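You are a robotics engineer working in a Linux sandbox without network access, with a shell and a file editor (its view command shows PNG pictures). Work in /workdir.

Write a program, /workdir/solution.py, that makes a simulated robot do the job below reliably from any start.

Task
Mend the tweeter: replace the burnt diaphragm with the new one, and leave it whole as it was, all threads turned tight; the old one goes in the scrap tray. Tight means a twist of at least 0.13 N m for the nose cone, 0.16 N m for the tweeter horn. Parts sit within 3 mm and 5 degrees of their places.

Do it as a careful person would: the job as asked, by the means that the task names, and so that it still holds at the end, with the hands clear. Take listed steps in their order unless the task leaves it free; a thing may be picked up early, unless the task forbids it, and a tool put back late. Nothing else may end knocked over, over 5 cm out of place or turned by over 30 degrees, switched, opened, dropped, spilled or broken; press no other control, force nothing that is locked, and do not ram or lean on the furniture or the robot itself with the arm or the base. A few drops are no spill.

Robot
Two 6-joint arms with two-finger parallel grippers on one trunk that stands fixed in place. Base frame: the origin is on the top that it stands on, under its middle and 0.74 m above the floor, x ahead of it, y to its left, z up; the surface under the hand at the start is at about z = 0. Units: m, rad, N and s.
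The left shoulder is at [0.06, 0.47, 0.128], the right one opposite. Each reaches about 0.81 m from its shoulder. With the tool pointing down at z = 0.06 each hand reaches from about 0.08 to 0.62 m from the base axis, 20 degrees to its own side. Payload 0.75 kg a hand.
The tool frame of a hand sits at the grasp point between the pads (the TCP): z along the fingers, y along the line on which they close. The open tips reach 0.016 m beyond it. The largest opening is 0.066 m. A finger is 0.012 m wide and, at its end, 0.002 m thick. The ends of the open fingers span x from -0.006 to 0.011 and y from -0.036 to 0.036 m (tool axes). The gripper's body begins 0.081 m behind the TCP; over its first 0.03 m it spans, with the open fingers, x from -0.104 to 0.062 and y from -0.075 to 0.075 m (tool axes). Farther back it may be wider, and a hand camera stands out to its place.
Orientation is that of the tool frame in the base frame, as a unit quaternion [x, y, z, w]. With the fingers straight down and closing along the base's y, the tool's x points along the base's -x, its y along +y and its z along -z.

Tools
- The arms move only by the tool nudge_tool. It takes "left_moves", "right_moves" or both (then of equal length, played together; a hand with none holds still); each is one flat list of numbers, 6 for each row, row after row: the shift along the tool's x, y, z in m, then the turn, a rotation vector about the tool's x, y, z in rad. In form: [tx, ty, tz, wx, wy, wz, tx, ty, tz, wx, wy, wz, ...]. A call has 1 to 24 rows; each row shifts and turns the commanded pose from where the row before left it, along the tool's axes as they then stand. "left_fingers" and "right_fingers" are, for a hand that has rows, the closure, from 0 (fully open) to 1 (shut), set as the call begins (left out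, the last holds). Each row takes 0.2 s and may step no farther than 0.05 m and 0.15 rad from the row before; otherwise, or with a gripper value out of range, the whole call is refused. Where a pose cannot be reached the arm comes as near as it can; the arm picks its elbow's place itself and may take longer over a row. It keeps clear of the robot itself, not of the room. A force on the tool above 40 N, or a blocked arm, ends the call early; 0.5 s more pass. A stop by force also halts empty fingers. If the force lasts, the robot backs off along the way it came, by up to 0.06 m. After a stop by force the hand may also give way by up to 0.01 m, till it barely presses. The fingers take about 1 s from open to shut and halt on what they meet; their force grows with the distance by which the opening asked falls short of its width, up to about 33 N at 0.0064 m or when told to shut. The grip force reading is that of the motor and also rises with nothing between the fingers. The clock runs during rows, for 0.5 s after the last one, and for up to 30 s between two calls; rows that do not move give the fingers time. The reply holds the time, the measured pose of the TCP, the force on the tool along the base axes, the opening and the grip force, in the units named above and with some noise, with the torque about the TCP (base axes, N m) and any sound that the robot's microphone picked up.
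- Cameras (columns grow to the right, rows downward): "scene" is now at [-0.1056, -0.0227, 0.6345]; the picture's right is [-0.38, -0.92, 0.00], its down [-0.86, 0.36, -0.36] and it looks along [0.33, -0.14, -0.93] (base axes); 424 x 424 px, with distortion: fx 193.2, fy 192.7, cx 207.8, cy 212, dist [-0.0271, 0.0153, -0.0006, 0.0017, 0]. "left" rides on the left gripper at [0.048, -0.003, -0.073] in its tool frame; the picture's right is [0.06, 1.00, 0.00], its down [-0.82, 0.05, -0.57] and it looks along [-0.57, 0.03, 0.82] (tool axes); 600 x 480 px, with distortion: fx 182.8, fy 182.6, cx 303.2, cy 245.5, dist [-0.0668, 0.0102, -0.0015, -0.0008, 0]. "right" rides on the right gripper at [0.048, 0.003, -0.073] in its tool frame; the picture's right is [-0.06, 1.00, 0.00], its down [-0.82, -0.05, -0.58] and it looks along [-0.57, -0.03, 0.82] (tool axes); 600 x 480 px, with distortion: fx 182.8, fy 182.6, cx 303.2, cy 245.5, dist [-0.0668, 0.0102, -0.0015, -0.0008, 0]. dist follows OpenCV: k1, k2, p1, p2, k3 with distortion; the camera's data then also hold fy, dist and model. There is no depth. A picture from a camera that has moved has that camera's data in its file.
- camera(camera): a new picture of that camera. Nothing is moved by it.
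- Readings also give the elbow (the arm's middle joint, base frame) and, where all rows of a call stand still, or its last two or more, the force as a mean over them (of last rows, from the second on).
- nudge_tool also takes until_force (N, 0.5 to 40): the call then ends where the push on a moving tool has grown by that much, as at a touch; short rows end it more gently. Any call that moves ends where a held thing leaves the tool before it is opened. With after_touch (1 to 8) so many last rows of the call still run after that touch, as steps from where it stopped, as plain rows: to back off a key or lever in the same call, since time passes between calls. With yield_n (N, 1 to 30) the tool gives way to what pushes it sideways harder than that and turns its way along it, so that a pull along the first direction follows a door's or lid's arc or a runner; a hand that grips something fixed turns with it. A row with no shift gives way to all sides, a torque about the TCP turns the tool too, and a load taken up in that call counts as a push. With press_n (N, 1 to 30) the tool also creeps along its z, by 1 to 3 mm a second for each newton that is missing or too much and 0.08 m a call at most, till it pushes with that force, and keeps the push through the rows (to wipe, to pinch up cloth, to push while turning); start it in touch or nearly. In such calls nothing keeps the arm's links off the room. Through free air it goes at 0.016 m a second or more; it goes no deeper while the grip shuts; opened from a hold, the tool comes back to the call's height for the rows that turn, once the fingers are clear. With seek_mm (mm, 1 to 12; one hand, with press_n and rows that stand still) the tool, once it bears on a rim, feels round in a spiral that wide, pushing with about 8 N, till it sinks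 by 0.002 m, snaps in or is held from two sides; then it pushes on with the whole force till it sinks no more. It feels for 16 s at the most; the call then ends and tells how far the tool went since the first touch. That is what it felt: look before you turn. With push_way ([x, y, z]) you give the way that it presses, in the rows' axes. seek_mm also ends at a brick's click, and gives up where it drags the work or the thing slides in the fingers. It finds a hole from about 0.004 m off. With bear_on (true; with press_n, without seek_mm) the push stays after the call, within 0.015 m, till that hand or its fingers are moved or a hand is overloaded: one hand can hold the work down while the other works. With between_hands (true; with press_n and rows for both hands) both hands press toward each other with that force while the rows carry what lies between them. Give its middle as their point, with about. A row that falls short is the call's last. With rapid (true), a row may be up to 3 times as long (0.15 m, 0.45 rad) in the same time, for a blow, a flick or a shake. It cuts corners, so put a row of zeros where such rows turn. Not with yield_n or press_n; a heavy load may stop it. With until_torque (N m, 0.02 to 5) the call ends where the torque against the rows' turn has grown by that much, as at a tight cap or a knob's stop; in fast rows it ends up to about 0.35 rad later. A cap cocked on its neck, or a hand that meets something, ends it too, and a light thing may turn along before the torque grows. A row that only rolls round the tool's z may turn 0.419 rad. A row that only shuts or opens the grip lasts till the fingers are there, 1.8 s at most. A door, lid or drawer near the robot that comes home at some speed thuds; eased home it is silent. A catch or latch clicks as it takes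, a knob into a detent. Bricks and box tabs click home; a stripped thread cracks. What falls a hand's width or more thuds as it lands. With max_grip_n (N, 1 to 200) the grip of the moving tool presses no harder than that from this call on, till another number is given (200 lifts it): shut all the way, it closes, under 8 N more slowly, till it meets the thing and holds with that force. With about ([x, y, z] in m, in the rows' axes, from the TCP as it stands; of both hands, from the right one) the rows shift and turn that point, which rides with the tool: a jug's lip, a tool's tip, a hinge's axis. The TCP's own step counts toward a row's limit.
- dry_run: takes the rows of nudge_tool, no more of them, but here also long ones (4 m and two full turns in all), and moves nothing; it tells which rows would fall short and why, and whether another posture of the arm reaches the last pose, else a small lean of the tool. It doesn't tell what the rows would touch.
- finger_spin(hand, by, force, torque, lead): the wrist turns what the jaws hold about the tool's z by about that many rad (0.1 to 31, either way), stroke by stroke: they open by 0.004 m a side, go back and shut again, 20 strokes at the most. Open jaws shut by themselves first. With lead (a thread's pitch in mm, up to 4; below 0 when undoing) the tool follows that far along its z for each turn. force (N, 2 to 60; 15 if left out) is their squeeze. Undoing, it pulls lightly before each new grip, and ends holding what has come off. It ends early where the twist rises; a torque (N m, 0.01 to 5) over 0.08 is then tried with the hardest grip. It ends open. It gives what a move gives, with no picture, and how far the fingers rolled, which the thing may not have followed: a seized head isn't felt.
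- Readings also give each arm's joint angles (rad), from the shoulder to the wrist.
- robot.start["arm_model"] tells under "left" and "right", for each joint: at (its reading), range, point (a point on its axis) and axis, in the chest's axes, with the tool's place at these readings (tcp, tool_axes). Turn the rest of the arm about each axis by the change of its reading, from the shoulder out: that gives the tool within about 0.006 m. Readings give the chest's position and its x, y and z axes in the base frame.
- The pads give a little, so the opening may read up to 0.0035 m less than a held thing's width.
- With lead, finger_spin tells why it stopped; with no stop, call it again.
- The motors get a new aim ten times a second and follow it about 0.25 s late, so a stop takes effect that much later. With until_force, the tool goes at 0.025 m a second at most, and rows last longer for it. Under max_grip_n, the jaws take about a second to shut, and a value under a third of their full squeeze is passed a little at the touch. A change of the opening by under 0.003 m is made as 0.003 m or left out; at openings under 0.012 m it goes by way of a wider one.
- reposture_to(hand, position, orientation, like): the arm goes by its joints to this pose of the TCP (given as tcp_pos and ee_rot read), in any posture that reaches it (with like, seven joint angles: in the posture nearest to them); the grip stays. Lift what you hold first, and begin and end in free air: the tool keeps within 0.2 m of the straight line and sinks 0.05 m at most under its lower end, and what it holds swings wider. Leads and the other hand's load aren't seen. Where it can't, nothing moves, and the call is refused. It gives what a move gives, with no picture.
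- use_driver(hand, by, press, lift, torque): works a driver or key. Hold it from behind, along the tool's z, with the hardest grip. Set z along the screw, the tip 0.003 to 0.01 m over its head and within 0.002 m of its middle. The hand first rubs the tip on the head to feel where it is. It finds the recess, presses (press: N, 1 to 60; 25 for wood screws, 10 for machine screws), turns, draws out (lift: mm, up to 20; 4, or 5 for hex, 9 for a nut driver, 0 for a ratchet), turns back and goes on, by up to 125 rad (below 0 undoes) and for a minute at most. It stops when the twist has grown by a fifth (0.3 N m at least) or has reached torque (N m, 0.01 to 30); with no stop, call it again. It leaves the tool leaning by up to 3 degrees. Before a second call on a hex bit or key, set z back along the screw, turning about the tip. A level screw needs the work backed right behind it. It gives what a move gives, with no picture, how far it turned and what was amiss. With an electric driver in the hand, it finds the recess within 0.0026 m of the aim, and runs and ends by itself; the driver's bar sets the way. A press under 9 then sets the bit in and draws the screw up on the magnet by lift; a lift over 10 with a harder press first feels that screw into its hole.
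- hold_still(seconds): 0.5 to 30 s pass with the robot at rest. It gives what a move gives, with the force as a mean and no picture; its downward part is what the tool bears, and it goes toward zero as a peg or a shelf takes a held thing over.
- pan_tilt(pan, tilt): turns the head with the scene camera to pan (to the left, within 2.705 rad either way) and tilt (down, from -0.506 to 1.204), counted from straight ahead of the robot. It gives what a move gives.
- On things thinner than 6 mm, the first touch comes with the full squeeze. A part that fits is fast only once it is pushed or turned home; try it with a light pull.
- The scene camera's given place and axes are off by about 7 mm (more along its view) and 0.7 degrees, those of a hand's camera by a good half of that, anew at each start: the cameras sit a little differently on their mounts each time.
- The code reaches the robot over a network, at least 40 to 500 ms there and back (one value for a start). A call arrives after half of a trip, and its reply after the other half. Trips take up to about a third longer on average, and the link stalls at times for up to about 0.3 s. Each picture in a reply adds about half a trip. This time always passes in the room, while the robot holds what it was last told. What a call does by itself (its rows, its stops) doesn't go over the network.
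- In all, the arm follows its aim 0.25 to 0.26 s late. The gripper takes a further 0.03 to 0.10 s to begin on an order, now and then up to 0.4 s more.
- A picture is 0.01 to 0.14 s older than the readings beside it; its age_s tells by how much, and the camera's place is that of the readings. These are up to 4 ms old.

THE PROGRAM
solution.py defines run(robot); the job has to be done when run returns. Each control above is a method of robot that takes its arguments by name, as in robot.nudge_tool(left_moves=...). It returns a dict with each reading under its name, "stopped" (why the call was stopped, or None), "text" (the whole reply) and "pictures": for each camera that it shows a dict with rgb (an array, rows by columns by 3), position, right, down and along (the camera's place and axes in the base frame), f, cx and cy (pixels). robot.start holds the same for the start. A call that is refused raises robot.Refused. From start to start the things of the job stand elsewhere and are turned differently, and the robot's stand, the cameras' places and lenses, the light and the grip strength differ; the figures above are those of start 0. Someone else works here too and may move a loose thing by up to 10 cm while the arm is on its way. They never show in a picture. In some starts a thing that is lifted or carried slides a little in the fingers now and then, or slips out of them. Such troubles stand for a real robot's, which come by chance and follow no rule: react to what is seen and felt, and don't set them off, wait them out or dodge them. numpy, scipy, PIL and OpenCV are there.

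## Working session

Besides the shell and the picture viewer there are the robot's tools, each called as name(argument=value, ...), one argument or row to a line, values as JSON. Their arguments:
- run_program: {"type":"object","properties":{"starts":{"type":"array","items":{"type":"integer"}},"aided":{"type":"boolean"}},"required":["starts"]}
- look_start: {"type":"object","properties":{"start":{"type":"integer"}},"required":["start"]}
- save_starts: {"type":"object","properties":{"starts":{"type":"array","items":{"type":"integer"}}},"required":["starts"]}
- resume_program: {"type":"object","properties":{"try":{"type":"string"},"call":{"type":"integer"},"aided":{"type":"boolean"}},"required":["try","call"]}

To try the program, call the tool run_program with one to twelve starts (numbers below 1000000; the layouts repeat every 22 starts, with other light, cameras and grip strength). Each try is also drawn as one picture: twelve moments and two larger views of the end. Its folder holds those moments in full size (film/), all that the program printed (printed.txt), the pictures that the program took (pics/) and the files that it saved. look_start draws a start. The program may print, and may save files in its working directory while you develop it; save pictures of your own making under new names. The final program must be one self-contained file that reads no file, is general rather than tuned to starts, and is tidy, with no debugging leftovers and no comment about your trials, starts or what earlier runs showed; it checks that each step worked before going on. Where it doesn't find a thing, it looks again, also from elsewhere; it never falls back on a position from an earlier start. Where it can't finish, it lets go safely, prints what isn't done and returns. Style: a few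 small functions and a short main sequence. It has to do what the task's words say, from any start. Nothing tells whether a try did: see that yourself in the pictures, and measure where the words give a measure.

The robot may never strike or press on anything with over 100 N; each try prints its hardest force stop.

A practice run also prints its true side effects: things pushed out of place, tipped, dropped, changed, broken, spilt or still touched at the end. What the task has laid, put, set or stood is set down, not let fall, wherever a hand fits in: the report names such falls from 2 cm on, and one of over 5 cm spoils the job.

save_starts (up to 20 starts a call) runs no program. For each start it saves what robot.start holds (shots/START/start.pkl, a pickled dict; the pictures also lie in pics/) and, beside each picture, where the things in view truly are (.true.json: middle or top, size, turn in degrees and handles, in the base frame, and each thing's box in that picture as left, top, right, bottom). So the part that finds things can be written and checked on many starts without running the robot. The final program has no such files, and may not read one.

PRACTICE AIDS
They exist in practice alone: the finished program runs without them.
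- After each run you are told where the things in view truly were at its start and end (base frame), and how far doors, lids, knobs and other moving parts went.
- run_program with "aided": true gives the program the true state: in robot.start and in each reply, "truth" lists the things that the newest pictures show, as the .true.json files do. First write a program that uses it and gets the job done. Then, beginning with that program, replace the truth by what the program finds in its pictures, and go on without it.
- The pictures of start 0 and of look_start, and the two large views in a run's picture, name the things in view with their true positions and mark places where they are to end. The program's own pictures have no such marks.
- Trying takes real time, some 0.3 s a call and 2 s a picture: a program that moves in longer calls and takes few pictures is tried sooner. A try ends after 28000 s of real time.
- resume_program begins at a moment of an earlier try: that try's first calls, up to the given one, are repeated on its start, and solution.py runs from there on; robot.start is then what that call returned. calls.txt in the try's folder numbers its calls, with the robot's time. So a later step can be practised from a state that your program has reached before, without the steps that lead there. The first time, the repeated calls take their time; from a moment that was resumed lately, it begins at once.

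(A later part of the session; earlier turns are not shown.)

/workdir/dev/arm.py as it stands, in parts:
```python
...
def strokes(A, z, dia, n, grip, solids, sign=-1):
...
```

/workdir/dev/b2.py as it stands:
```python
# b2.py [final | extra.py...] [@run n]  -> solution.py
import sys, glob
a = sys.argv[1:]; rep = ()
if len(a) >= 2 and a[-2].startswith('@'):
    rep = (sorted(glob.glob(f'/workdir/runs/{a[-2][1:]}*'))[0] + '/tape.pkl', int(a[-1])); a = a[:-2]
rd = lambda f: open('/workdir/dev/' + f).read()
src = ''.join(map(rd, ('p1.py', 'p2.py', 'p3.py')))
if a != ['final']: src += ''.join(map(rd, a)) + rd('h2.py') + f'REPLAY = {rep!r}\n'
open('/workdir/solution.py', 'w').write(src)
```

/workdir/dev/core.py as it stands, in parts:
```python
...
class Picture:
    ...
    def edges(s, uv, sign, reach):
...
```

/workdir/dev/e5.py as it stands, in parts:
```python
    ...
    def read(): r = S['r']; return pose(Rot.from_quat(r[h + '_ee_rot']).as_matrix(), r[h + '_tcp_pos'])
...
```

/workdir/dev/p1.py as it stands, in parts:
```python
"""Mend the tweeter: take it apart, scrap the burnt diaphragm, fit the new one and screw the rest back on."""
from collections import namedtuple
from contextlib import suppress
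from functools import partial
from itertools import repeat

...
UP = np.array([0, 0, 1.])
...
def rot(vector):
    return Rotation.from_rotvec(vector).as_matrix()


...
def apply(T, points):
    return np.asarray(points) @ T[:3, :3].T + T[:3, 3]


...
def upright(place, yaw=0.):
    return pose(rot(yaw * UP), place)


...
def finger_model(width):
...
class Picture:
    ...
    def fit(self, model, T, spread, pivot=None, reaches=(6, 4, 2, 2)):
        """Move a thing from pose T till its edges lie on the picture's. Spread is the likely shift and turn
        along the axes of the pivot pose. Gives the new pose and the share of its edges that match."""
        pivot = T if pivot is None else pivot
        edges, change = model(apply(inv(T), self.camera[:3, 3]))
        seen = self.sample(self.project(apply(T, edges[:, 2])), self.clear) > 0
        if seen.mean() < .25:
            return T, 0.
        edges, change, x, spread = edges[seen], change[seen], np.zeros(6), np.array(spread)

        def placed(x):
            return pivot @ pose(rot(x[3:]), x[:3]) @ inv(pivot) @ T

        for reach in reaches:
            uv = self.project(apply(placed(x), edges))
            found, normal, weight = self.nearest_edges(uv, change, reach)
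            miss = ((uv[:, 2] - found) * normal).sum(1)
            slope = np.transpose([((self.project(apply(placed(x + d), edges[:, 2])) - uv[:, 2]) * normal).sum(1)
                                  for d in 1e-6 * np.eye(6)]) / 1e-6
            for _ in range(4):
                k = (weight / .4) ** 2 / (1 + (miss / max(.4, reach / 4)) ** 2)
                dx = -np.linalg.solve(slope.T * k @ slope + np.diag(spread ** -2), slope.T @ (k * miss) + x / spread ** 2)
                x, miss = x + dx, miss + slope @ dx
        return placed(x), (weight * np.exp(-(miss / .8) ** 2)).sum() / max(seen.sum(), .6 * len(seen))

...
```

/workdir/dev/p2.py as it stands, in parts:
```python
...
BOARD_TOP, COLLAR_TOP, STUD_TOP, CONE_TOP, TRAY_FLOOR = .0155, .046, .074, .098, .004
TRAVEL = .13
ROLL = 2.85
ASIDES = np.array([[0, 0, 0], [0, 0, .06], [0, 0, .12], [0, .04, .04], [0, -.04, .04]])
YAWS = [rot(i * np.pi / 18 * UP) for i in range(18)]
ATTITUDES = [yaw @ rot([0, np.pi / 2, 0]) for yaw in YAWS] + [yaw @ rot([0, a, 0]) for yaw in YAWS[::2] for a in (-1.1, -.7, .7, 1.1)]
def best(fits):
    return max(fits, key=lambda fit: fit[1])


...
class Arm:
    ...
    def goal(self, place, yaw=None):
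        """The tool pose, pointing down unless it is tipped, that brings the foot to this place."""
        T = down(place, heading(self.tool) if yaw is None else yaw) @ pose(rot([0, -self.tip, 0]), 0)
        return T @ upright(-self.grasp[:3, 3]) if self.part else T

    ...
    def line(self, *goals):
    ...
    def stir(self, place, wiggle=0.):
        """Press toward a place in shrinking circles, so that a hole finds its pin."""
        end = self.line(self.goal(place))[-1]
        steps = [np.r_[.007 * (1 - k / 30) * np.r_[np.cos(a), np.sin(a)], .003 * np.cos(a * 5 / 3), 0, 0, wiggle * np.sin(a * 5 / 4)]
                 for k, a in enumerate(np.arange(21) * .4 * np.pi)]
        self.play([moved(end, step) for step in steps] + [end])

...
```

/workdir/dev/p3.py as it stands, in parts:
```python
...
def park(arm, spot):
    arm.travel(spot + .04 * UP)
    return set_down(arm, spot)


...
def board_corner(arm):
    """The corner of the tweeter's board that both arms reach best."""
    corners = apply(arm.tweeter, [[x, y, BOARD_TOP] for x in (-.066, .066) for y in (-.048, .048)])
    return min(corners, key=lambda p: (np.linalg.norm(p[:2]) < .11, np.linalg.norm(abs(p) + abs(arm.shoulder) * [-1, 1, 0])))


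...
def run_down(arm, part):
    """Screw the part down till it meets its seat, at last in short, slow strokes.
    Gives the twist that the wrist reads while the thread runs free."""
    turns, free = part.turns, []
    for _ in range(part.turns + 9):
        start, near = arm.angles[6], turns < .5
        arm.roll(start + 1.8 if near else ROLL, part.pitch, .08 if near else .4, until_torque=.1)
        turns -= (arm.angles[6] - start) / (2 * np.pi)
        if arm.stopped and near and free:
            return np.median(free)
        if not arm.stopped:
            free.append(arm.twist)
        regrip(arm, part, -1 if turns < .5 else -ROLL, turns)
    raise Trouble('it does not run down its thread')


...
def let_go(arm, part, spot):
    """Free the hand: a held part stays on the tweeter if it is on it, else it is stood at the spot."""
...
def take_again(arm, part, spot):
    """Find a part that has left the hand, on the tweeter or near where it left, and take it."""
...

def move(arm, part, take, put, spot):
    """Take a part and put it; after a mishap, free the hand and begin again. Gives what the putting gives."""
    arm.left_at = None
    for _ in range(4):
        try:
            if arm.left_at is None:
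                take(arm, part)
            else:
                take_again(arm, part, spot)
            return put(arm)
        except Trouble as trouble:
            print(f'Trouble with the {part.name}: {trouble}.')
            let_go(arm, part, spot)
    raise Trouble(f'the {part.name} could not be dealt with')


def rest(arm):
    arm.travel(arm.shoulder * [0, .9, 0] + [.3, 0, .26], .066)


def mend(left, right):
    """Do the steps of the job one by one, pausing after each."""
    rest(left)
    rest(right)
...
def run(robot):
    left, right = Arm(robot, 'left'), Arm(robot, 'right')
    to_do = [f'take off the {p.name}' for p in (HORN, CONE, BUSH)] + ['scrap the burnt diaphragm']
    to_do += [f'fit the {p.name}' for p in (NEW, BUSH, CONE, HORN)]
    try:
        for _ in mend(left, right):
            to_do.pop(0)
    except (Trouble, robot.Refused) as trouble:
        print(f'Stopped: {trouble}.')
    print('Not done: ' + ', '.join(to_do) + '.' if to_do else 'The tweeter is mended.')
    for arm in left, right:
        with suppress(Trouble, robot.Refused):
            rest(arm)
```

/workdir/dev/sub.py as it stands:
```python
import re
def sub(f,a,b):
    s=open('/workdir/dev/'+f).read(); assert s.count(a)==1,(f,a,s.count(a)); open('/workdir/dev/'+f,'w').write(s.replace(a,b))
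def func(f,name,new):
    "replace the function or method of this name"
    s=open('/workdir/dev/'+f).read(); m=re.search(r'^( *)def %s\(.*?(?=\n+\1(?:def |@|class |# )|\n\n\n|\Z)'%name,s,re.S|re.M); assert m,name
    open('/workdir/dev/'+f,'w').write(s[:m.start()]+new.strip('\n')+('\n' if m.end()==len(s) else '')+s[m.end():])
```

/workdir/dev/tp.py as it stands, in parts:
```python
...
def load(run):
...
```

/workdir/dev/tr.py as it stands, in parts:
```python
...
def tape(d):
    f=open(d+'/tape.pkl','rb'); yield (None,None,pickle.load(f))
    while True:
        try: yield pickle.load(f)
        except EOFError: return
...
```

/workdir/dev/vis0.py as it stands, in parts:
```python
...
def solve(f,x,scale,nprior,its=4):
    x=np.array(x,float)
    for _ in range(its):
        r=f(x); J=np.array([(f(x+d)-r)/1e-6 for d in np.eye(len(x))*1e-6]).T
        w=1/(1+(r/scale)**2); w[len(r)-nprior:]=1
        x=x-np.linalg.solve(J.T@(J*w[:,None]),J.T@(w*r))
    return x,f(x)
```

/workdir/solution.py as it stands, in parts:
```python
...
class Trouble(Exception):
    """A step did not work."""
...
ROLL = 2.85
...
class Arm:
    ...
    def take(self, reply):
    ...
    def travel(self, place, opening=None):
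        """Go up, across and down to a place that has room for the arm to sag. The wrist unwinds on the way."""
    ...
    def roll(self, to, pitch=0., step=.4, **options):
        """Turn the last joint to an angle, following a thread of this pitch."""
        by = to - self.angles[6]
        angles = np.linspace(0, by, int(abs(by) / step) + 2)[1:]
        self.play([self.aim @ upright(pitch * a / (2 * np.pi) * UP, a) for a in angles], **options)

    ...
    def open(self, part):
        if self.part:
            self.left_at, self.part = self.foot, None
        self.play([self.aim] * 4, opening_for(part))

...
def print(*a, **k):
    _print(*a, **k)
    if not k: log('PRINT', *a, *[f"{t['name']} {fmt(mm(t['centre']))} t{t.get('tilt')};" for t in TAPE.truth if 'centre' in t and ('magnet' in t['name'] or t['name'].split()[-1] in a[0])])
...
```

```bash
cd /workdir/dev; grep -l -i "crack" ../runs/033*/log.txt; grep -h -o "heard: [a-z ]*" ../runs/033*/log.txt ../runs/028*/log.txt | sort | uniq -c; python3 - <<'E'
from sub import *
sub('p3.py','''    """Screw the part down till it meets its seat, at last in short, slow strokes.
    Gives the twist that the wrist reads while the thread runs free."""''','''    """Screw the part down till it meets its seat, at last in short, slow strokes. The hand presses a little,
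    so that the thread does not lift the tweeter. Gives the twist that the wrist reads while the thread runs free."""''')
sub('p3.py',"arm.roll(start + 1.8 if near else ROLL, part.pitch, .08","arm.roll(start + 1.8 if near else ROLL, part.pitch + .001, .08")
func('p3.py','move','''
def move(arm, part, take, put, spot):
    """Take a part and put it; after a mishap, free the hand and begin again. Gives what the putting gives."""
    arm.left_at = None
    for attempt in range(5):
        try:
            if attempt:
                let_go(arm, part, spot)
            if arm.left_at is None:
                take(arm, part)
            else:
                take_again(arm, part, spot)
            return put(arm)
        except Trouble as trouble:
            print(f'Trouble with the {part.name}: {trouble}.')
    let_go(arm, part, spot)
    raise Trouble(f'the {part.name} could not be dealt with')
''')
func('p3.py','rest','''
def rest(arm):
    """Take the hand, empty and open, out of the way."""
    if arm.part:
        park(arm, board_corner(arm))
    arm.travel(arm.shoulder * [0, .9, 0] + [.3, 0, .26], .066)
''')
sub('p3.py',"        with suppress(Trouble, robot.Refused):","        with suppress(Trouble):")
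E
cd ..; python3 dev/b2.py final; awk 'length>120 {print FILENAME": "FNR": "length": "$0}' solution.py; python3 - <<'E'
import ast,re,collections
src=open('/workdir/solution.py').read(); t=ast.parse(src)
names=collections.Counter(re.findall(r'[A-Za-z_]\w*',re.sub(r'""".*?"""|#.*','',src,flags=0)))
defs=[n.name for n in ast.walk(t) if isinstance(n,(ast.FunctionDef,ast.ClassDef))]+[x.id for n in ast.walk(t) if isinstance(n,ast.Assign) for y in n.targets for x in ast.walk(y) if isinstance(x,ast.Name)]
print([d for d in set(defs) if names[d]<2])
for f in ast.walk(t):
    if isinstance(f,ast.FunctionDef):
        st={x.id for x in ast.walk(f) if isinstance(x,ast.Name) and isinstance(x.ctx,ast.Store)}|{a.arg for a in f.args.args}; ld={x.id for x in ast.walk(f) if isinstance(x,ast.Name) and isinstance(x.ctx,ast.Load)}
        u=st-ld-{'_','self'}
        if u: print(f.name,u)
print(len(src.splitlines()))
E
```

```text
solution.py: 215: 122:                 dx = -np.linalg.solve(slope.T * k @ slope + np.diag(spread ** -2), slope.T @ (k * miss) + x / spread ** 2)
solution.py: 278: 134: ATTITUDES = [yaw @ rot([0, np.pi / 2, 0]) for yaw in YAWS] + [yaw @ rot([0, a, 0]) for yaw in YAWS[::2] for a in (-1.1, -.7, .7, 1.1)]
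solution.py: 454: 133:         steps = [np.r_[.007 * (1 - k / 30) * np.r_[np.cos(a), np.sin(a)], .003 * np.cos(a * 5 / 3), 0, 0, wiggle * np.sin(a * 5 / 4)]
solution.py: 492: 124:         seen, share = best(pic.fit(lambda eye: finger_model(self.width), tool @ upright([x, 0, z]), [.008] * 3 + [.006] * 3,
solution.py: 617: 124:     """Whether a place is on the table, not too near the arm's base, and off the leaflet, which has drawings of the horn."""
solution.py: 741: 124:     """Shut the fingers on a part at this place; on a small one from two sides, to centre it. Tells whether they hold it."""
solution.py: 796: 125:     return min(corners, key=lambda p: (np.linalg.norm(p[:2]) < .11, np.linalg.norm(abs(p) + abs(arm.shoulder) * [-1, 1, 0])))
[]
far_diaphragm_model {'eye'}
tray_model {'eye'}
horn_model {'eye'}
new_model {'eye'}
997
```

```bash
cd /workdir/dev; python3 - <<'E'
from sub import *
sub('p1.py',"""                dx = -np.linalg.solve(slope.T * k @ slope + np.diag(spread ** -2), slope.T @ (k * miss) + x / spread ** 2)
""","""                dx = -np.linalg.solve(slope.T * k @ slope + prior, slope.T @ (k * miss) + prior @ x)
""")
sub('p1.py',"edges, change, x, spread = edges[seen], change[seen], np.zeros(6), np.array(spread)","edges, change, x, prior = edges[seen], change[seen], np.zeros(6), np.diag(np.array(spread) ** -2)")
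sub('p2.py',"ATTITUDES = [yaw @ rot([0, np.pi / 2, 0]) for yaw in YAWS] + [yaw @ rot([0, a, 0]) for yaw in YAWS[::2] for a in (-1.1, -.7, .7, 1.1)]",
"ATTITUDES = [yaw @ rot([0, np.pi / 2, 0]) for yaw in YAWS]\nATTITUDES += [yaw @ rot([0, tilt, 0]) for yaw in YAWS[::2] for tilt in (-1.1, -.7, .7, 1.1)]")
sub('p2.py',"""        end = self.line(self.goal(place))[-1]
        steps = [np.r_[.007 * (1 - k / 30) * np.r_[np.cos(a), np.sin(a)], .003 * np.cos(a * 5 / 3), 0, 0, wiggle * np.sin(a * 5 / 4)]
                 for k, a in enumerate(np.arange(21) * .4 * np.pi)]
""","""        end, k = self.line(self.goal(place))[-1], np.arange(21)
        r, a = .007 * (1 - k / 30), k * .4 * np.pi
        steps = np.c_[r * np.cos(a), r * np.sin(a), .003 * np.cos(a * 5 / 3), np.outer(wiggle * np.sin(a * 5 / 4), UP)]
""")
sub('p2.py',"""        seen, share = best(pic.fit(lambda eye: finger_model(self.width), tool @ upright([x, 0, z]), [.008] * 3 + [.006] * 3,
                                   pivot, (12, 6, 3, 2, 2)) for x in (-.005, 0, .005) for z in (-.005, 0, .005))
""","""        guesses = [tool @ upright([x, 0, z]) for x in (-.005, 0, .005) for z in (-.005, 0, .005)]
        fingers, spread = finger_model(self.width), [.008] * 3 + [.006] * 3
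        seen, share = best(pic.fit(lambda eye: fingers, T, spread, pivot, (12, 6, 3, 2, 2)) for T in guesses)
""")
sub('p3.py','''"""Whether a place is on the table, not too near the arm's base, and off the leaflet, which has drawings of the horn."""''','''"""Whether a place is on the table, not too near the arm's base, and off the leaflet with its drawn horns."""''')
sub('p3.py','''"""Shut the fingers on a part at this place; on a small one from two sides, to centre it. Tells whether they hold it."""''','''"""Grip a part at this place; a small one from two sides, to centre it. Tells whether the fingers hold it."""''')
sub('p3.py','''    """The corner of the tweeter's board that both arms reach best."""
    corners = apply(arm.tweeter, [[x, y, BOARD_TOP] for x in (-.066, .066) for y in (-.048, .048)])
    return min(corners, key=lambda p: (np.linalg.norm(p[:2]) < .11, np.linalg.norm(abs(p) + abs(arm.shoulder) * [-1, 1, 0])))
''','''    """The corner of the tweeter's board that is clear of the trunk and that both arms reach best."""
    corners = apply(arm.tweeter, [[x, y, BOARD_TOP] for x in (-.066, .066) for y in (-.048, .048)])
    shoulders = arm.shoulder * [[1, 1, 0], [1, -1, 0]]
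    return min(corners, key=lambda p: (np.linalg.norm(p[:2]) < .11, np.linalg.norm(p - shoulders, axis=1).max()))
''')
sub('p2.py',"""TRAVEL = .13
ROLL = 2.85
ASIDES = np.array([[0, 0, 0], [0, 0, .06], [0, 0, .12], [0, .04, .04], [0, -.04, .04]])
""","""TRAVEL = .13  # The height at which nothing on the table is touched.
ROLL = 2.85  # How far the last joint turns either way.
ASIDES = np.array([[0, 0, 0], [0, 0, .06], [0, 0, .12], [0, .04, .04], [0, -.04, .04]])  # From one look to the next.
""")
sub('p1.py','''"""Mend the tweeter: take it apart, scrap the burnt diaphragm, fit the new one and screw the rest back on."""''',
'''"""Mend the tweeter: take it apart, scrap the burnt diaphragm, fit the new one and screw the rest back on.

The right hand does the work; the left one fetches the new diaphragm. The arms are soft, so a hand is measured
against the tweeter with its own camera before every fine move. The main sequence is in mend(), at the end.
"""''')
E
cd ..; python3 dev/b2.py final; awk 'length>120 {print FILENAME": "FNR": "length": "$0}' solution.py; cat dev/off.py | head -20; python3 - <<'E'
import numpy as np
k=np.arange(21); r,a=.007*(1-k/30),k*.4*np.pi; w=.1; UP=np.array([0,0,1.])
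A=np.c_[r*np.cos(a),r*np.sin(a),.003*np.cos(a*5/3),np.outer(w*np.sin(a*5/4),UP)]
B=np.array([np.r_[.007*(1-k/30)*np.r_[np.cos(a),np.sin(a)],.003*np.cos(a*5/3),0,0,w*np.sin(a*5/4)] for k,a in enumerate(np.arange(21)*.4*np.pi)])
print(abs(A-B).max())
E
```

```text
# off.py RUN [extra.py...] : replay a run's own solution.py offline against its tape (log in /tmp/off/log.txt)
import sys, os, glob, re
d = sorted(glob.glob(f'/workdir/runs/{sys.argv[1]}') or glob.glob(f'/workdir/runs/{sys.argv[1]}*'))[0]
os.makedirs('/tmp/off', exist_ok=True); os.chdir('/tmp/off')
src = open(d + '/solution.py').read()
src = re.sub(r'REPLAY = .*', f"REPLAY = ({d + '/tape.pkl'!r}, 10**6)", src)
exec(src + ''.join(open('/workdir/dev/' + f).read() for f in sys.argv[2:]))
run(None)
0.0
```

```bash
cd /workdir; mkdir -p /tmp/off; cd /tmp/off; cat > t.py <<'E'
rd=lambda f: open('/workdir/dev/'+f).read()
exec(''.join(map(rd,('p1.py','p2.py','p3.py','h2.py')))+"REPLAY=('/workdir/runs/033_start217/tape.pkl',448)\n")
run(None)
E
time python3 t.py; tail -n 2 log.txt | cut -c1-150; cd /workdir; python3 dev/b2.py final; tail -n 48 solution.py
```

```text
Trouble with the horn: it has slipped out of the fingers.
The tweeter is mended.
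446 rest/travel/settle t1059 r tcp [114.7 -379.6 255.6] lag [-2.4 -1.2 -4.4] tilt [-0.7 1.1] q6 -0.009 F [-1.7 0 -2.8] Tz 0.01 w 65.8 0 TRUE horn [0 0
446 real seconds 45
            return put(arm)
        except Trouble as trouble:
            print(f'Trouble with the {part.name}: {trouble}.')
    let_go(arm, part, spot)
    raise Trouble(f'the {part.name} could not be dealt with')


def rest(arm):
    """Take the hand, empty and open, out of the way."""
    if arm.part:
        park(arm, board_corner(arm))
    arm.travel(arm.shoulder * [0, .9, 0] + [.3, 0, .26], .066)


def mend(left, right):
    """Do the steps of the job one by one, pausing after each."""
    rest(left)
    rest(right)
    spots = dict(zip((HORN, CONE, BUSH), free_spots(right, 3)))
    find_tweeter(right, sightings(right, far_tweeter_model))
    for part, spot in spots.items():
        spots[part] = move(right, part, take_off, partial(park, spot=spot), spot)
        yield
    move(right, BURNT, take_off, scrap, board_corner(right))
    yield
    rest(right)
    find_tweeter(left, repeat(right.over(0)))
    guesses = (place + .006 * UP for place in sightings(left, far_diaphragm_model))
    spots[NEW] = move(left, NEW, partial(pick_up, guesses=guesses), lay_on_board, board_corner(left))
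    rest(left)
    for part in NEW, BUSH, CONE, HORN:
        move(right, part, partial(pick_up, guesses=repeat(spots[part])), put_on, spots[part])
        yield


def run(robot):
    left, right = Arm(robot, 'left'), Arm(robot, 'right')
    to_do = [f'take off the {p.name}' for p in (HORN, CONE, BUSH)] + ['scrap the burnt diaphragm']
    to_do += [f'fit the {p.name}' for p in (NEW, BUSH, CONE, HORN)]
    try:
        for _ in mend(left, right):
            to_do.pop(0)
    except (Trouble, robot.Refused) as trouble:
        print(f'Stopped: {trouble}.')
    print('Not done: ' + ', '.join(to_do) + '.' if to_do else 'The tweeter is mended.')
    for arm in left, right:
        with suppress(Trouble):
            rest(arm)
real	0m45.431s
user	0m45.300s
sys	0m0.252s
```

run_program(
  starts=[300,301,302,303,304,305,306,307,308,309,310,311],
  aided=false,
)

```text
start 300: the program ran to its end; ended at 946 s after 390 calls; force stops 0; side effects: none; picture: runs/034_start300/film.png
truly, at the start (base frame, m): tweeter magnet middle [0.144, -0.003, 0.037], turned -109.0 degrees; new diaphragm middle [0.157, 0.193, 0.016], turned 150.0 degrees; nose cone middle [0.144, -0.003, 0.082], turned -109.0 degrees; tweeter horn middle [0.144, -0.003, 0.067], turned -109.0 degrees; scrap top [0.21, -0.234, 0.004], turned -117.0 degrees; tweeter leaflet middle [0.407, -0.035, 0.133], turned -91.0 degrees; scrap tray middle [0.21, -0.234, 0.014], turned -117.0 degrees; peg board middle [0.111, 0.249, 0.008], turned -96.0 degrees
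truly, at the end (base frame, m): tweeter magnet middle [0.142, -0.009, 0.037], turned -114.0 degrees; new diaphragm middle [0.142, -0.009, 0.047], turned 98.0 degrees; nose cone middle [0.142, -0.009, 0.082], turned -74.0 degrees; tweeter horn middle [0.142, -0.009, 0.067], turned 113.0 degrees; burnt diaphragm middle [0.21, -0.233, 0.012], turned -49.0 degrees; scrap top [0.21, -0.234, 0.004], turned -117.0 degrees; blue t-shirt middle [0.368, 0.528, 0.044], its own corners (two of the hem, then the upper outer ends) [[0.36, 0.622, 0.003], [0.386, 0.518, 0.002], [0.239, 0.609, 0.012], [0.427, 0.597, 0.001]], the middle of its top edge [0.336, 0.418, 0.005], 12% lying open; scrap tray middle [0.21, -0.234, 0.014], turned -117.0 degrees; peg board middle [0.111, 0.249, 0.008], turned -96.0 degrees; tweeter leaflet middle [0.407, -0.035, 0.133], turned -91.0 degrees
The tweeter is mended.

start 301: the program ran to its end; ended at 1021 s after 404 calls; force stops 0; side effects: none; picture: runs/034_start301/film.png
truly, at the start (base frame, m): tweeter magnet middle [0.139, -0.022, 0.037], turned -78.0 degrees; new diaphragm middle [0.18, 0.228, 0.016], turned -3.0 degrees; nose cone middle [0.139, -0.022, 0.082], turned -78.0 degrees; tweeter horn middle [0.139, -0.022, 0.067], turned -78.0 degrees; scrap top [0.205, -0.218, 0.004], turned -123.0 degrees; tweeter leaflet middle [0.401, 0.068, 0.133], turned -91.0 degrees; scrap tray middle [0.205, -0.218, 0.014], turned -123.0 degrees; peg board middle [0.15, 0.223, 0.008], turned -60.0 degrees
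truly, at the end (base frame, m): tweeter magnet middle [0.138, -0.037, 0.037], turned -79.0 degrees; new diaphragm middle [0.138, -0.036, 0.047], turned 45.0 degrees; nose cone middle [0.138, -0.037, 0.082], turned -147.0 degrees; tweeter horn middle [0.138, -0.037, 0.067], turned 144.0 degrees; burnt diaphragm middle [0.203, -0.218, 0.012], turned -7.0 degrees; scrap top [0.205, -0.217, 0.004], turned -123.0 degrees; blue t-shirt middle [0.367, 0.528, 0.044], its own corners (two of the hem, then the upper outer ends) [[0.359, 0.622, 0.003], [0.386, 0.518, 0.002], [0.239, 0.609, 0.012], [0.427, 0.597, 0.001]], the middle of its top edge [0.336, 0.418, 0.005], 12% lying open; scrap tray middle [0.205, -0.217, 0.014], turned -123.0 degrees; peg board middle [0.15, 0.223, 0.008], turned -60.0 degrees; tweeter leaflet middle [0.401, 0.068, 0.133], turned -91.0 degrees
The tweeter is mended.

start 302: the program ran to its end; ended at 920 s after 397 calls; force stops 0; side effects: none; picture: runs/034_start302/film.png
truly, at the start (base frame, m): tweeter magnet middle [0.182, -0.057, 0.037], turned -83.0 degrees; new diaphragm middle [0.139, 0.149, 0.014], turned 85.0 degrees; brass bush middle [0.182, -0.057, 0.06], turned -83.0 degrees; nose cone middle [0.182, -0.057, 0.082], turned -83.0 degrees; tweeter horn middle [0.182, -0.057, 0.067], turned -83.0 degrees; burnt diaphragm middle [0.182, -0.057, 0.047], turned -83.0 degrees; scrap top [0.14, -0.255, 0.004], turned -61.0 degrees; tweeter leaflet middle [0.393, -0.021, 0.133], turned -86.0 degrees; scrap tray middle [0.14, -0.255, 0.014], turned -61.0 degrees; peg board middle [0.139, 0.257, 0.008], turned -82.0 degrees
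truly, at the end (base frame, m): tweeter magnet middle [0.172, -0.072, 0.037], turned -78.0 degrees; new diaphragm middle [0.172, -0.072, 0.047], turned 18.0 degrees; nose cone middle [0.172, -0.072, 0.082], turned 13.0 degrees; tweeter horn middle [0.172, -0.072, 0.067], turned 144.0 degrees; burnt diaphragm middle [0.143, -0.257, 0.012], turned 13.0 degrees; scrap top [0.14, -0.255, 0.004], turned -61.0 degrees; blue t-shirt middle [0.367, 0.528, 0.044], its own corners (two of the hem, then the upper outer ends) [[0.359, 0.622, 0.003], [0.386, 0.518, 0.002], [0.239, 0.609, 0.012], [0.427, 0.597, 0.001]], the middle of its top edge [0.336, 0.418, 0.005], 12% lying open; scrap tray middle [0.14, -0.255, 0.014], turned -61.0 degrees; peg board middle [0.139, 0.257, 0.008], turned -82.0 degrees; tweeter leaflet middle [0.393, -0.021, 0.133], turned -86.0 degrees
The tweeter is mended.

start 303: the program ran to its end; ended at 1133 s after 452 calls; force stops 0; side effects: none; picture: runs/034_start303/film.png
truly, at the start (base frame, m): tweeter magnet middle [0.203, -0.012, 0.037], turned -100.0 degrees; new diaphragm middle [0.092, 0.161, 0.016], turned -155.0 degrees; nose cone middle [0.203, -0.012, 0.082], turned -100.0 degrees; tweeter horn middle [0.203, -0.012, 0.067], turned -100.0 degrees; burnt diaphragm middle [0.203, -0.012, 0.047], turned -100.0 degrees; scrap top [0.154, -0.215, 0.004], turned -60.0 degrees; tweeter leaflet middle [0.4, -0.004, 0.133], turned -88.0 degrees; scrap tray middle [0.154, -0.215, 0.014], turned -60.0 degrees; peg board middle [0.154, 0.229, 0.008], turned -106.0 degrees
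truly, at the end (base frame, m): tweeter magnet middle [0.191, -0.03, 0.037], turned -102.0 degrees; new diaphragm middle [0.191, -0.03, 0.047], turned 132.0 degrees; nose cone middle [0.191, -0.03, 0.082], turned 94.0 degrees; tweeter horn middle [0.191, -0.03, 0.067], turned 116.0 degrees; burnt diaphragm middle [0.151, -0.212, 0.012], turned -141.0 degrees; scrap top [0.154, -0.215, 0.004], turned -60.0 degrees; blue t-shirt middle [0.368, 0.528, 0.044], its own corners (two of the hem, then the upper outer ends) [[0.36, 0.622, 0.003], [0.386, 0.518, 0.002], [0.239, 0.609, 0.012], [0.427, 0.597, 0.001]], the middle of its top edge [0.336, 0.418, 0.005], 12% lying open; peg board middle [0.154, 0.229, 0.008], turned -106.0 degrees; scrap tray middle [0.154, -0.215, 0.014], turned -60.0 degrees
The tweeter is mended.

start 304: the program ran to its end; ended at 863 s after 386 calls; force stops 0; side effects: none; picture: runs/034_start304/film.png
truly, at the start (base frame, m): tweeter magnet middle [0.148, 0.011, 0.037], turned -71.0 degrees; new diaphragm middle [0.144, 0.246, 0.016], turned -102.0 degrees; brass bush middle [0.148, 0.011, 0.06], turned -71.0 degrees; nose cone middle [0.148, 0.011, 0.082], turned -71.0 degrees; tweeter horn middle [0.148, 0.011, 0.067], turned -71.0 degrees; burnt diaphragm middle [0.148, 0.011, 0.047], turned -71.0 degrees; scrap top [0.13, -0.226, 0.004], turned -69.0 degrees; tweeter leaflet middle [0.402, 0.117, 0.133], turned -91.0 degrees; peg board middle [0.135, 0.246, 0.008], turned -91.0 degrees; scrap tray middle [0.13, -0.226, 0.014], turned -69.0 degrees; blue t-shirt middle [0.367, 0.528, 0.044], its own corners (two of the hem, then the upper outer ends) [[0.359, 0.622, 0.003], [0.386, 0.518, 0.002],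 [0.239, 0.609, 0.012], [0.427, 0.597, 0.001]], the middle of its top edge [0.336, 0.418, 0.005], 12% lying open
truly, at the end (base frame, m): tweeter magnet middle [0.144, 0.001, 0.037], turned -67.0 degrees; new diaphragm middle [0.143, 0.001, 0.047], turned -33.0 degrees; nose cone middle [0.144, 0.001, 0.082], turned 13.0 degrees; tweeter horn middle [0.144, 0.001, 0.067], turned 158.0 degrees; burnt diaphragm middle [0.13, -0.222, 0.012], turned -128.0 degrees; scrap top [0.13, -0.226, 0.004], turned -69.0 degrees; blue t-shirt middle [0.367, 0.528, 0.044], its own corners (two of the hem, then the upper outer ends) [[0.359, 0.622, 0.003], [0.386, 0.518, 0.002], [0.239, 0.609, 0.012], [0.427, 0.597, 0.001]], the middle of its top edge [0.336, 0.418, 0.005], 12% lying open; peg board middle [0.135, 0.246, 0.008], turned -91.0 degrees; scrap tray middle [0.13, -0.226, 0.014], turned -69.0 degrees; tweeter leaflet middle [0.402, 0.117, 0.133], turned -91.0 degrees
The tweeter is mended.

start 305: the program ran to its end; ended at 1029 s after 422 calls; force stops 0; side effects: none; picture: runs/034_start305/film.png
truly, at the start (base frame, m): tweeter magnet middle [0.18, -0.027, 0.037], turned -112.0 degrees; new diaphragm middle [0.164, 0.153, 0.016], turned -134.0 degrees; nose cone middle [0.18, -0.027, 0.082], turned -112.0 degrees; tweeter horn middle [0.18, -0.027, 0.067], turned -112.0 degrees; burnt diaphragm middle [0.18, -0.027, 0.047], turned -112.0 degrees; scrap top [0.147, -0.22, 0.004], turned -113.0 degrees; tweeter leaflet middle [0.391, 0.072, 0.133], turned -92.0 degrees; scrap tray middle [0.147, -0.22, 0.014], turned -113.0 degrees; peg board middle [0.166, 0.247, 0.008], turned -90.0 degrees
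truly, at the end (base frame, m): tweeter magnet middle [0.174, -0.037, 0.037], turned -113.0 degrees; new diaphragm middle [0.174, -0.038, 0.047], turned -178.0 degrees; nose cone middle [0.174, -0.037, 0.082], turned -48.0 degrees; tweeter horn middle [0.174, -0.037, 0.067], turned 82.0 degrees; burnt diaphragm middle [0.146, -0.221, 0.012], turned -30.0 degrees; scrap top [0.147, -0.22, 0.004], turned -113.0 degrees; blue t-shirt middle [0.367, 0.528, 0.044], its own corners (two of the hem, then the upper outer ends) [[0.359, 0.622, 0.003], [0.386, 0.518, 0.002], [0.239, 0.609, 0.012], [0.427, 0.597, 0.001]], the middle of its top edge [0.336, 0.418, 0.005], 12% lying open; peg board middle [0.166, 0.247, 0.008], turned -90.0 degrees; scrap tray middle [0.147, -0.22, 0.014], turned -113.0 degrees; tweeter leaflet middle [0.391, 0.072, 0.133], turned -92.0 degrees
Trouble with the horn: it has slipped out of the fingers.
The tweeter is mended.

start 306: the program ran to its end; ended at 1029 s after 393 calls; force stops 0; side effects: none; picture: runs/034_start306/film.png
truly, at the start (base frame, m): tweeter magnet middle [0.164, -0.015, 0.037], turned -37.0 degrees; new diaphragm middle [0.091, 0.226, 0.016], turned 38.0 degrees; nose cone middle [0.164, -0.015, 0.082], turned -37.0 degrees; tweeter horn middle [0.164, -0.015, 0.067], turned -37.0 degrees; scrap top [0.114, -0.241, 0.004], turned -108.0 degrees; tweeter leaflet middle [0.403, 0.026, 0.133], turned -93.0 degrees; peg board middle [0.159, 0.246, 0.008], turned -64.0 degrees; scrap tray middle [0.114, -0.241, 0.014], turned -108.0 degrees; blue t-shirt middle [0.368, 0.528, 0.044], its own corners (two of the hem, then the upper outer ends) [[0.36, 0.622, 0.003], [0.386, 0.518, 0.002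], [0.239, 0.609, 0.012], [0.427, 0.597, 0.001]], the middle of its top edge [0.336, 0.418, 0.005], 12% lying open
truly, at the end (base frame, m): tweeter magnet middle [0.162, -0.03, 0.037], turned -39.0 degrees; new diaphragm middle [0.162, -0.03, 0.047], turned 98.0 degrees; nose cone middle [0.162, -0.03, 0.082], turned -159.0 degrees; tweeter horn middle [0.162, -0.03, 0.067], turned -176.0 degrees; burnt diaphragm middle [0.109, -0.239, 0.012], turned -100.0 degrees; scrap top [0.114, -0.241, 0.004], turned -108.0 degrees; blue t-shirt middle [0.368, 0.528, 0.044], its own corners (two of the hem, then the upper outer ends) [[0.36, 0.622, 0.003], [0.386, 0.518, 0.002], [0.239, 0.609, 0.012], [0.427, 0.597, 0.001]], the middle of its top edge [0.336, 0.418, 0.005], 12% lying open; peg board middle [0.154, 0.244, 0.008], turned -64.0 degrees; scrap tray middle [0.114, -0.241, 0.014], turned -108.0 degrees; tweeter leaflet middle [0.403, 0.026, 0.133], turned -93.0 degrees
The tweeter is mended.

start 307: the program ran to its end; ended at 931 s after 409 calls; force stops 0; side effects: none; picture: runs/034_start307/film.png
truly, at the start (base frame, m): tweeter magnet middle [0.175, -0.08, 0.037], turned -92.0 degrees; new diaphragm middle [0.101, 0.094, 0.016], turned 29.0 degrees; nose cone middle [0.175, -0.08, 0.082], turned -92.0 degrees; tweeter horn middle [0.175, -0.08, 0.067], turned -92.0 degrees; scrap top [0.163, -0.326, 0.004], turned -67.0 degrees; blue t-shirt middle [0.368, 0.478, 0.044], its own corners (two of the hem, then the upper outer ends) [[0.36, 0.572, 0.003], [0.386, 0.468, 0.002], [0.239, 0.559, 0.012], [0.427, 0.547, 0.001]], the middle of its top edge [0.336, 0.368, 0.005], 12% lying open; scrap tray middle [0.163, -0.326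, 0.014], turned -67.0 degrees; peg board middle [0.157, 0.199, 0.008], turned -80.0 degrees
truly, at the end (base frame, m): tweeter magnet middle [0.169, -0.095, 0.037], turned -91.0 degrees; new diaphragm middle [0.169, -0.095, 0.047], turned -50.0 degrees; nose cone middle [0.169, -0.095, 0.082], turned 158.0 degrees; tweeter horn middle [0.169, -0.095, 0.067], turned 133.0 degrees; burnt diaphragm middle [0.162, -0.328, 0.012], turned -8.0 degrees; scrap top [0.163, -0.326, 0.004], turned -67.0 degrees; blue t-shirt middle [0.368, 0.478, 0.044], its own corners (two of the hem, then the upper outer ends) [[0.36, 0.572, 0.003], [0.386, 0.468, 0.002], [0.239, 0.559, 0.012], [0.427, 0.547, 0.001]], the middle of its top edge [0.336, 0.368, 0.005], 12% lying open; scrap tray middle [0.163, -0.326, 0.014], turned -67.0 degrees; peg board middle [0.157, 0.199, 0.008], turned -80.0 degrees
The tweeter is mended.

start 308: the program ran to its end; ended at 911 s after 380 calls; force stops 0; side effects: none; picture: runs/034_start308/film.png
truly, at the start (base frame, m): tweeter magnet middle [0.16, -0.122, 0.037], turned -87.0 degrees; new diaphragm middle [0.166, 0.067, 0.016], turned 160.0 degrees; nose cone middle [0.16, -0.122, 0.082], turned -87.0 degrees; tweeter horn middle [0.16, -0.122, 0.067], turned -87.0 degrees; scrap top [0.123, -0.292, 0.004], turned -93.0 degrees; blue t-shirt middle [0.367, 0.428, 0.044], its own corners (two of the hem, then the upper outer ends) [[0.359, 0.522, 0.003], [0.386, 0.418, 0.002], [0.239, 0.509, 0.012], [0.427, 0.497, 0.001]], the middle of its top edge [0.336, 0.318, 0.005], 12% lying open; scrap tray middle [0.123, -0.292, 0.014], turned -93.0 degrees; tweeter leaflet middle [0.395, -0.11, 0.133], turned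 -91.0 degrees
truly, at the end (base frame, m): tweeter magnet middle [0.159, -0.134, 0.037], turned -89.0 degrees; new diaphragm middle [0.159, -0.134, 0.047], turned 99.0 degrees; nose cone middle [0.159, -0.134, 0.082], turned -16.0 degrees; tweeter horn middle [0.159, -0.134, 0.067], turned 139.0 degrees; burnt diaphragm middle [0.122, -0.293, 0.012], turned 23.0 degrees; scrap top [0.123, -0.292, 0.004], turned -93.0 degrees; blue t-shirt middle [0.367, 0.428, 0.044], its own corners (two of the hem, then the upper outer ends) [[0.359, 0.522, 0.003], [0.386, 0.418, 0.002], [0.239, 0.509, 0.012], [0.427, 0.497, 0.001]], the middle of its top edge [0.336, 0.318, 0.005], 12% lying open; scrap tray middle [0.123, -0.292, 0.014], turned -93.0 degrees; tweeter leaflet middle [0.395, -0.11, 0.133], turned -91.0 degrees; peg board middle [0.108, 0.173, 0.008], turned -102.0 degrees
The tweeter is mended.

start 309: the program ran to its end; ended at 1032 s after 409 calls; force stops 0; side effects: none; picture: runs/034_start309/film.png
truly, at the start (base frame, m): tweeter magnet middle [0.163, -0.052, 0.037], turned -88.0 degrees; new diaphragm middle [0.089, 0.118, 0.016], turned 59.0 degrees; nose cone middle [0.163, -0.052, 0.082], turned -88.0 degrees; tweeter horn middle [0.163, -0.052, 0.067], turned -88.0 degrees; burnt diaphragm middle [0.163, -0.052, 0.047], turned -88.0 degrees; scrap top [0.18, -0.279, 0.004], turned -121.0 degrees; tweeter leaflet middle [0.393, -0.023, 0.133], turned -83.0 degrees; peg board middle [0.171, 0.165, 0.008], turned -94.0 degrees; scrap tray middle [0.18, -0.279, 0.014], turned -121.0 degrees; blue t-shirt middle [0.368, 0.428, 0.044], its own corners (two of the hem, then the upper outer ends) [[0.36, 0.522, 0.003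], [0.386, 0.418, 0.002], [0.239, 0.509, 0.012], [0.427, 0.497, 0.001]], the middle of its top edge [0.336, 0.318, 0.005], 12% lying open
truly, at the end (base frame, m): tweeter magnet middle [0.163, -0.062, 0.037], turned -91.0 degrees; new diaphragm middle [0.163, -0.062, 0.047], turned -25.0 degrees; nose cone middle [0.163, -0.062, 0.082], turned 131.0 degrees; tweeter horn middle [0.163, -0.062, 0.067], turned 140.0 degrees; burnt diaphragm middle [0.176, -0.281, 0.012], turned -11.0 degrees; scrap top [0.18, -0.279, 0.004], turned -121.0 degrees; blue t-shirt middle [0.368, 0.428, 0.044], its own corners (two of the hem, then the upper outer ends) [[0.36, 0.522, 0.003], [0.386, 0.418, 0.002], [0.239, 0.509, 0.012], [0.427, 0.497, 0.001]], the middle of its top edge [0.336, 0.318, 0.005], 12% lying open; scrap tray middle [0.18, -0.279, 0.014], turned -121.0 degrees; peg board middle [0.171, 0.165, 0.008], turned -94.0 degrees; tweeter leaflet middle [0.393, -0.023, 0.133], turned -83.0 degrees
The tweeter is mended.

start 310: the program ran to its end; ended at 985 s after 436 calls; force stops 0; side effects: none; picture: runs/034_start310/film.png
truly, at the start (base frame, m): tweeter magnet middle [0.151, -0.031, 0.037], turned -84.0 degrees; new diaphragm middle [0.219, 0.165, 0.016], turned 16.0 degrees; nose cone middle [0.151, -0.031, 0.082], turned -84.0 degrees; tweeter horn middle [0.151, -0.031, 0.067], turned -84.0 degrees; scrap top [0.136, -0.223, 0.004], turned -108.0 degrees; tweeter leaflet middle [0.388, 0.024, 0.133], turned -89.0 degrees; peg board middle [0.171, 0.253, 0.008], turned -94.0 degrees; scrap tray middle [0.136, -0.223, 0.014], turned -108.0 degrees
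truly, at the end (base frame, m): tweeter magnet middle [0.145, -0.052, 0.037], turned -71.0 degrees; new diaphragm middle [0.145, -0.052, 0.047], turned -33.0 degrees; nose cone middle [0.145, -0.052, 0.082], turned -11.0 degrees; tweeter horn middle [0.145, -0.052, 0.067], turned 98.0 degrees; burnt diaphragm middle [0.137, -0.223, 0.012], turned -105.0 degrees; scrap top [0.135, -0.224, 0.004], turned -108.0 degrees; blue t-shirt middle [0.367, 0.528, 0.044], its own corners (two of the hem, then the upper outer ends) [[0.359, 0.622, 0.003], [0.386, 0.518, 0.002], [0.239, 0.609, 0.012], [0.427, 0.597, 0.001]], the middle of its top edge [0.336, 0.418, 0.005], 12% lying open; peg board middle [0.171, 0.253, 0.008], turned -94.0 degrees; scrap tray middle [0.135, -0.224, 0.014], turned -108.0 degrees; tweeter leaflet middle [0.388, 0.024, 0.133], turned -89.0 degrees
Trouble with the horn: it has slipped out of the fingers.
The tweeter is mended.

start 311: the program ran to its end; ended at 905 s after 402 calls; force stops 0; side effects: none; picture: runs/034_start311/film.png
truly, at the start (base frame, m): tweeter magnet middle [0.165, -0.072, 0.037], turned -102.0 degrees; new diaphragm middle [0.174, 0.122, 0.016], turned 0.0 degrees; nose cone middle [0.165, -0.072, 0.082], turned -102.0 degrees; tweeter horn middle [0.165, -0.072, 0.067], turned -102.0 degrees; scrap top [0.202, -0.316, 0.004], turned -97.0 degrees; blue t-shirt middle [0.367, 0.428, 0.044], its own corners (two of the hem, then the upper outer ends) [[0.359, 0.522, 0.003], [0.386, 0.418, 0.002], [0.239, 0.509, 0.012], [0.427, 0.497, 0.001]], the middle of its top edge [0.336, 0.318, 0.005], 12% lying open; scrap tray middle [0.202, -0.316, 0.014], turned -97.0 degrees; tweeter leaflet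 middle [0.384, -0.036, 0.133], turned -87.0 degrees
truly, at the end (base frame, m): tweeter magnet middle [0.163, -0.077, 0.037], turned -110.0 degrees; new diaphragm middle [0.163, -0.076, 0.047], turned -71.0 degrees; nose cone middle [0.163, -0.077, 0.082], turned 147.0 degrees; tweeter horn middle [0.163, -0.077, 0.067], turned 122.0 degrees; burnt diaphragm middle [0.2, -0.314, 0.012], turned -29.0 degrees; scrap top [0.202, -0.316, 0.004], turned -97.0 degrees; blue t-shirt middle [0.367, 0.428, 0.044], its own corners (two of the hem, then the upper outer ends) [[0.359, 0.522, 0.003], [0.386, 0.418, 0.002], [0.239, 0.509, 0.012], [0.427, 0.497, 0.001]], the middle of its top edge [0.336, 0.318, 0.005], 12% lying open; scrap tray middle [0.202, -0.316, 0.014], turned -97.0 degrees; peg board middle [0.115, 0.171, 0.008], turned -94.0 degrees; tweeter leaflet middle [0.384, -0.036, 0.133], turned -87.0 degrees
The tweeter is mended.
```

```bash
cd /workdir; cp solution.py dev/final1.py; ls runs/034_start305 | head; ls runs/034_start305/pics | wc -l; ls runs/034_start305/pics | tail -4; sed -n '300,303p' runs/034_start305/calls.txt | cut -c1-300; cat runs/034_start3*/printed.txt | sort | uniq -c
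```

```text
calls.txt
film
film.png
pics
printed.txt
solution.py
174
465_right.json
465_right.png
471_right.json
471_right.png
300 716.7 s nudge_tool
301 718.1 s nudge_tool
302 720.0 s nudge_tool
303 721.8 s nudge_tool
     12 The tweeter is mended.
      2 Trouble with the horn: it has slipped out of the fingers.
```

View /workdir/runs/034_start310/film.png

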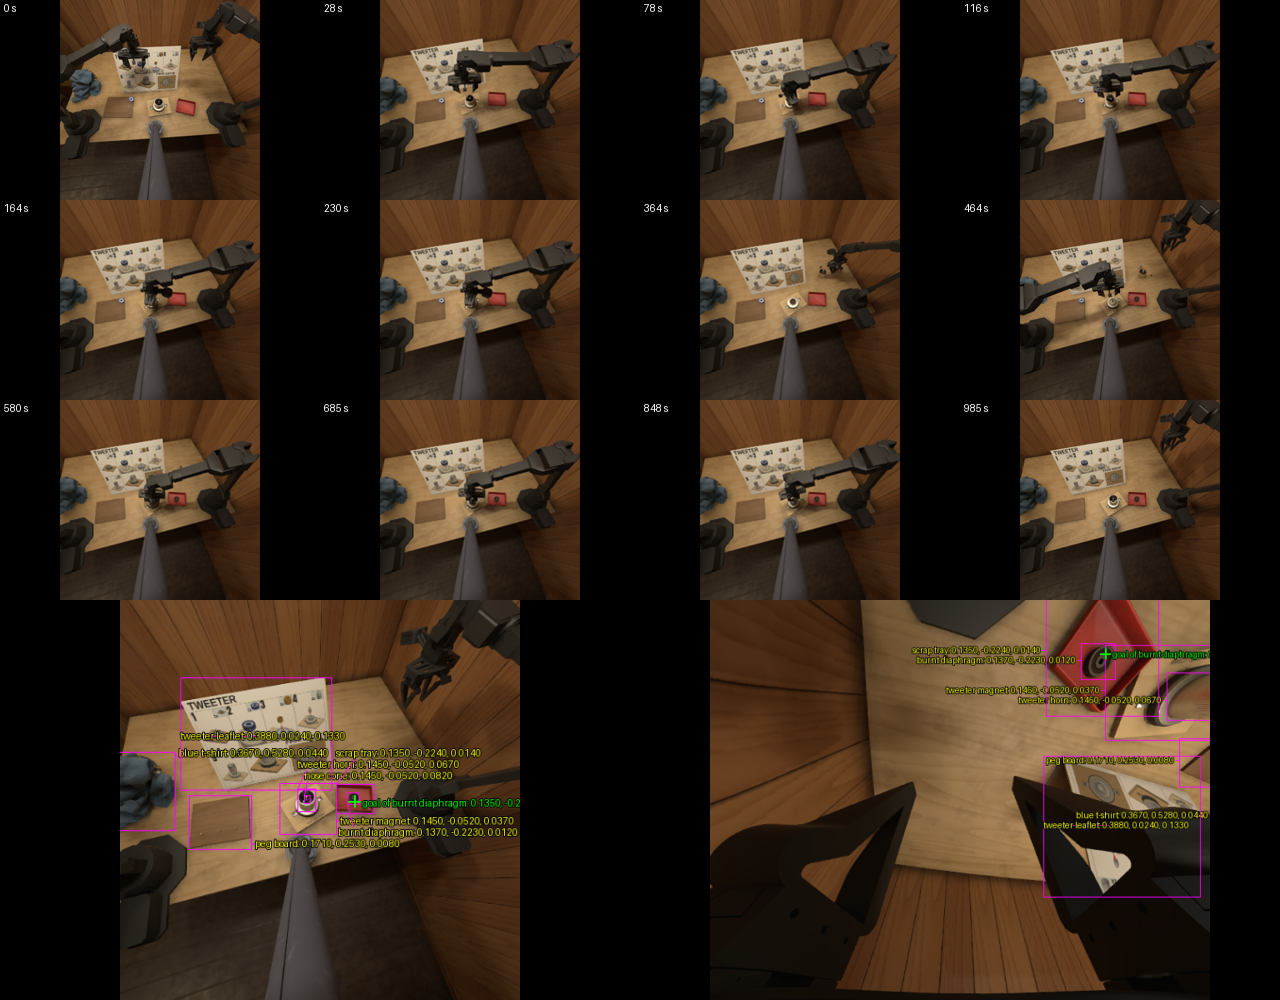

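```bash
cd /workdir; cat > dev/m7.py <<'E'
import glob,json,sys,cv2,numpy as np
ims=[]
for d in sorted(glob.glob(f'/workdir/runs/{sys.argv[1]}_*')):
    F=sorted(glob.glob(d+'/pics/*_right.json')); P=[json.load(open(f)) for f in F]
    y=np.array([p['position'][1] for p in P]); far=np.where(y<-.24)[0]; i=far[-1]
    while y[i]<-.24: i-=1
    im=cv2.imread(F[i][:-4]+'png')[90:250,220:380]; im=cv2.resize((255*(im/255.)**.8).astype(np.uint8),None,fx=1.25,fy=1.25,interpolation=cv2.INTER_CUBIC)
    cv2.putText(im,d.split('start')[-1],(3,14),0,.5,(0,255,255),1); ims.append(im)
while len(ims)%6: ims.append(ims[0]*0)
cv2.imwrite('/workdir/pics/m.png',np.vstack([np.hstack(ims[i:i+6]) for i in range(0,len(ims),6)]))
E
python3 dev/m7.py 034
```

```text
(no output)
```

View /workdir/pics/m.png

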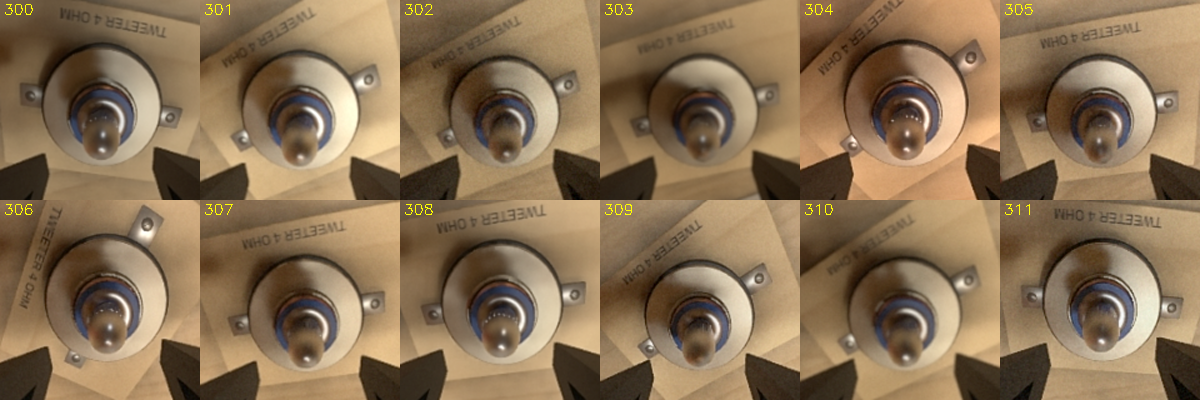

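```bash
cd /workdir; sed -i 's/    while y\[i\]<-.24: i-=1/    while y[i]<-.24: i-=1\n    while y[i]>-.24: i-=1\n    while y[i]<-.24: i-=1/' dev/m7.py; python3 dev/m7.py 034
```

```text
(no output)
```

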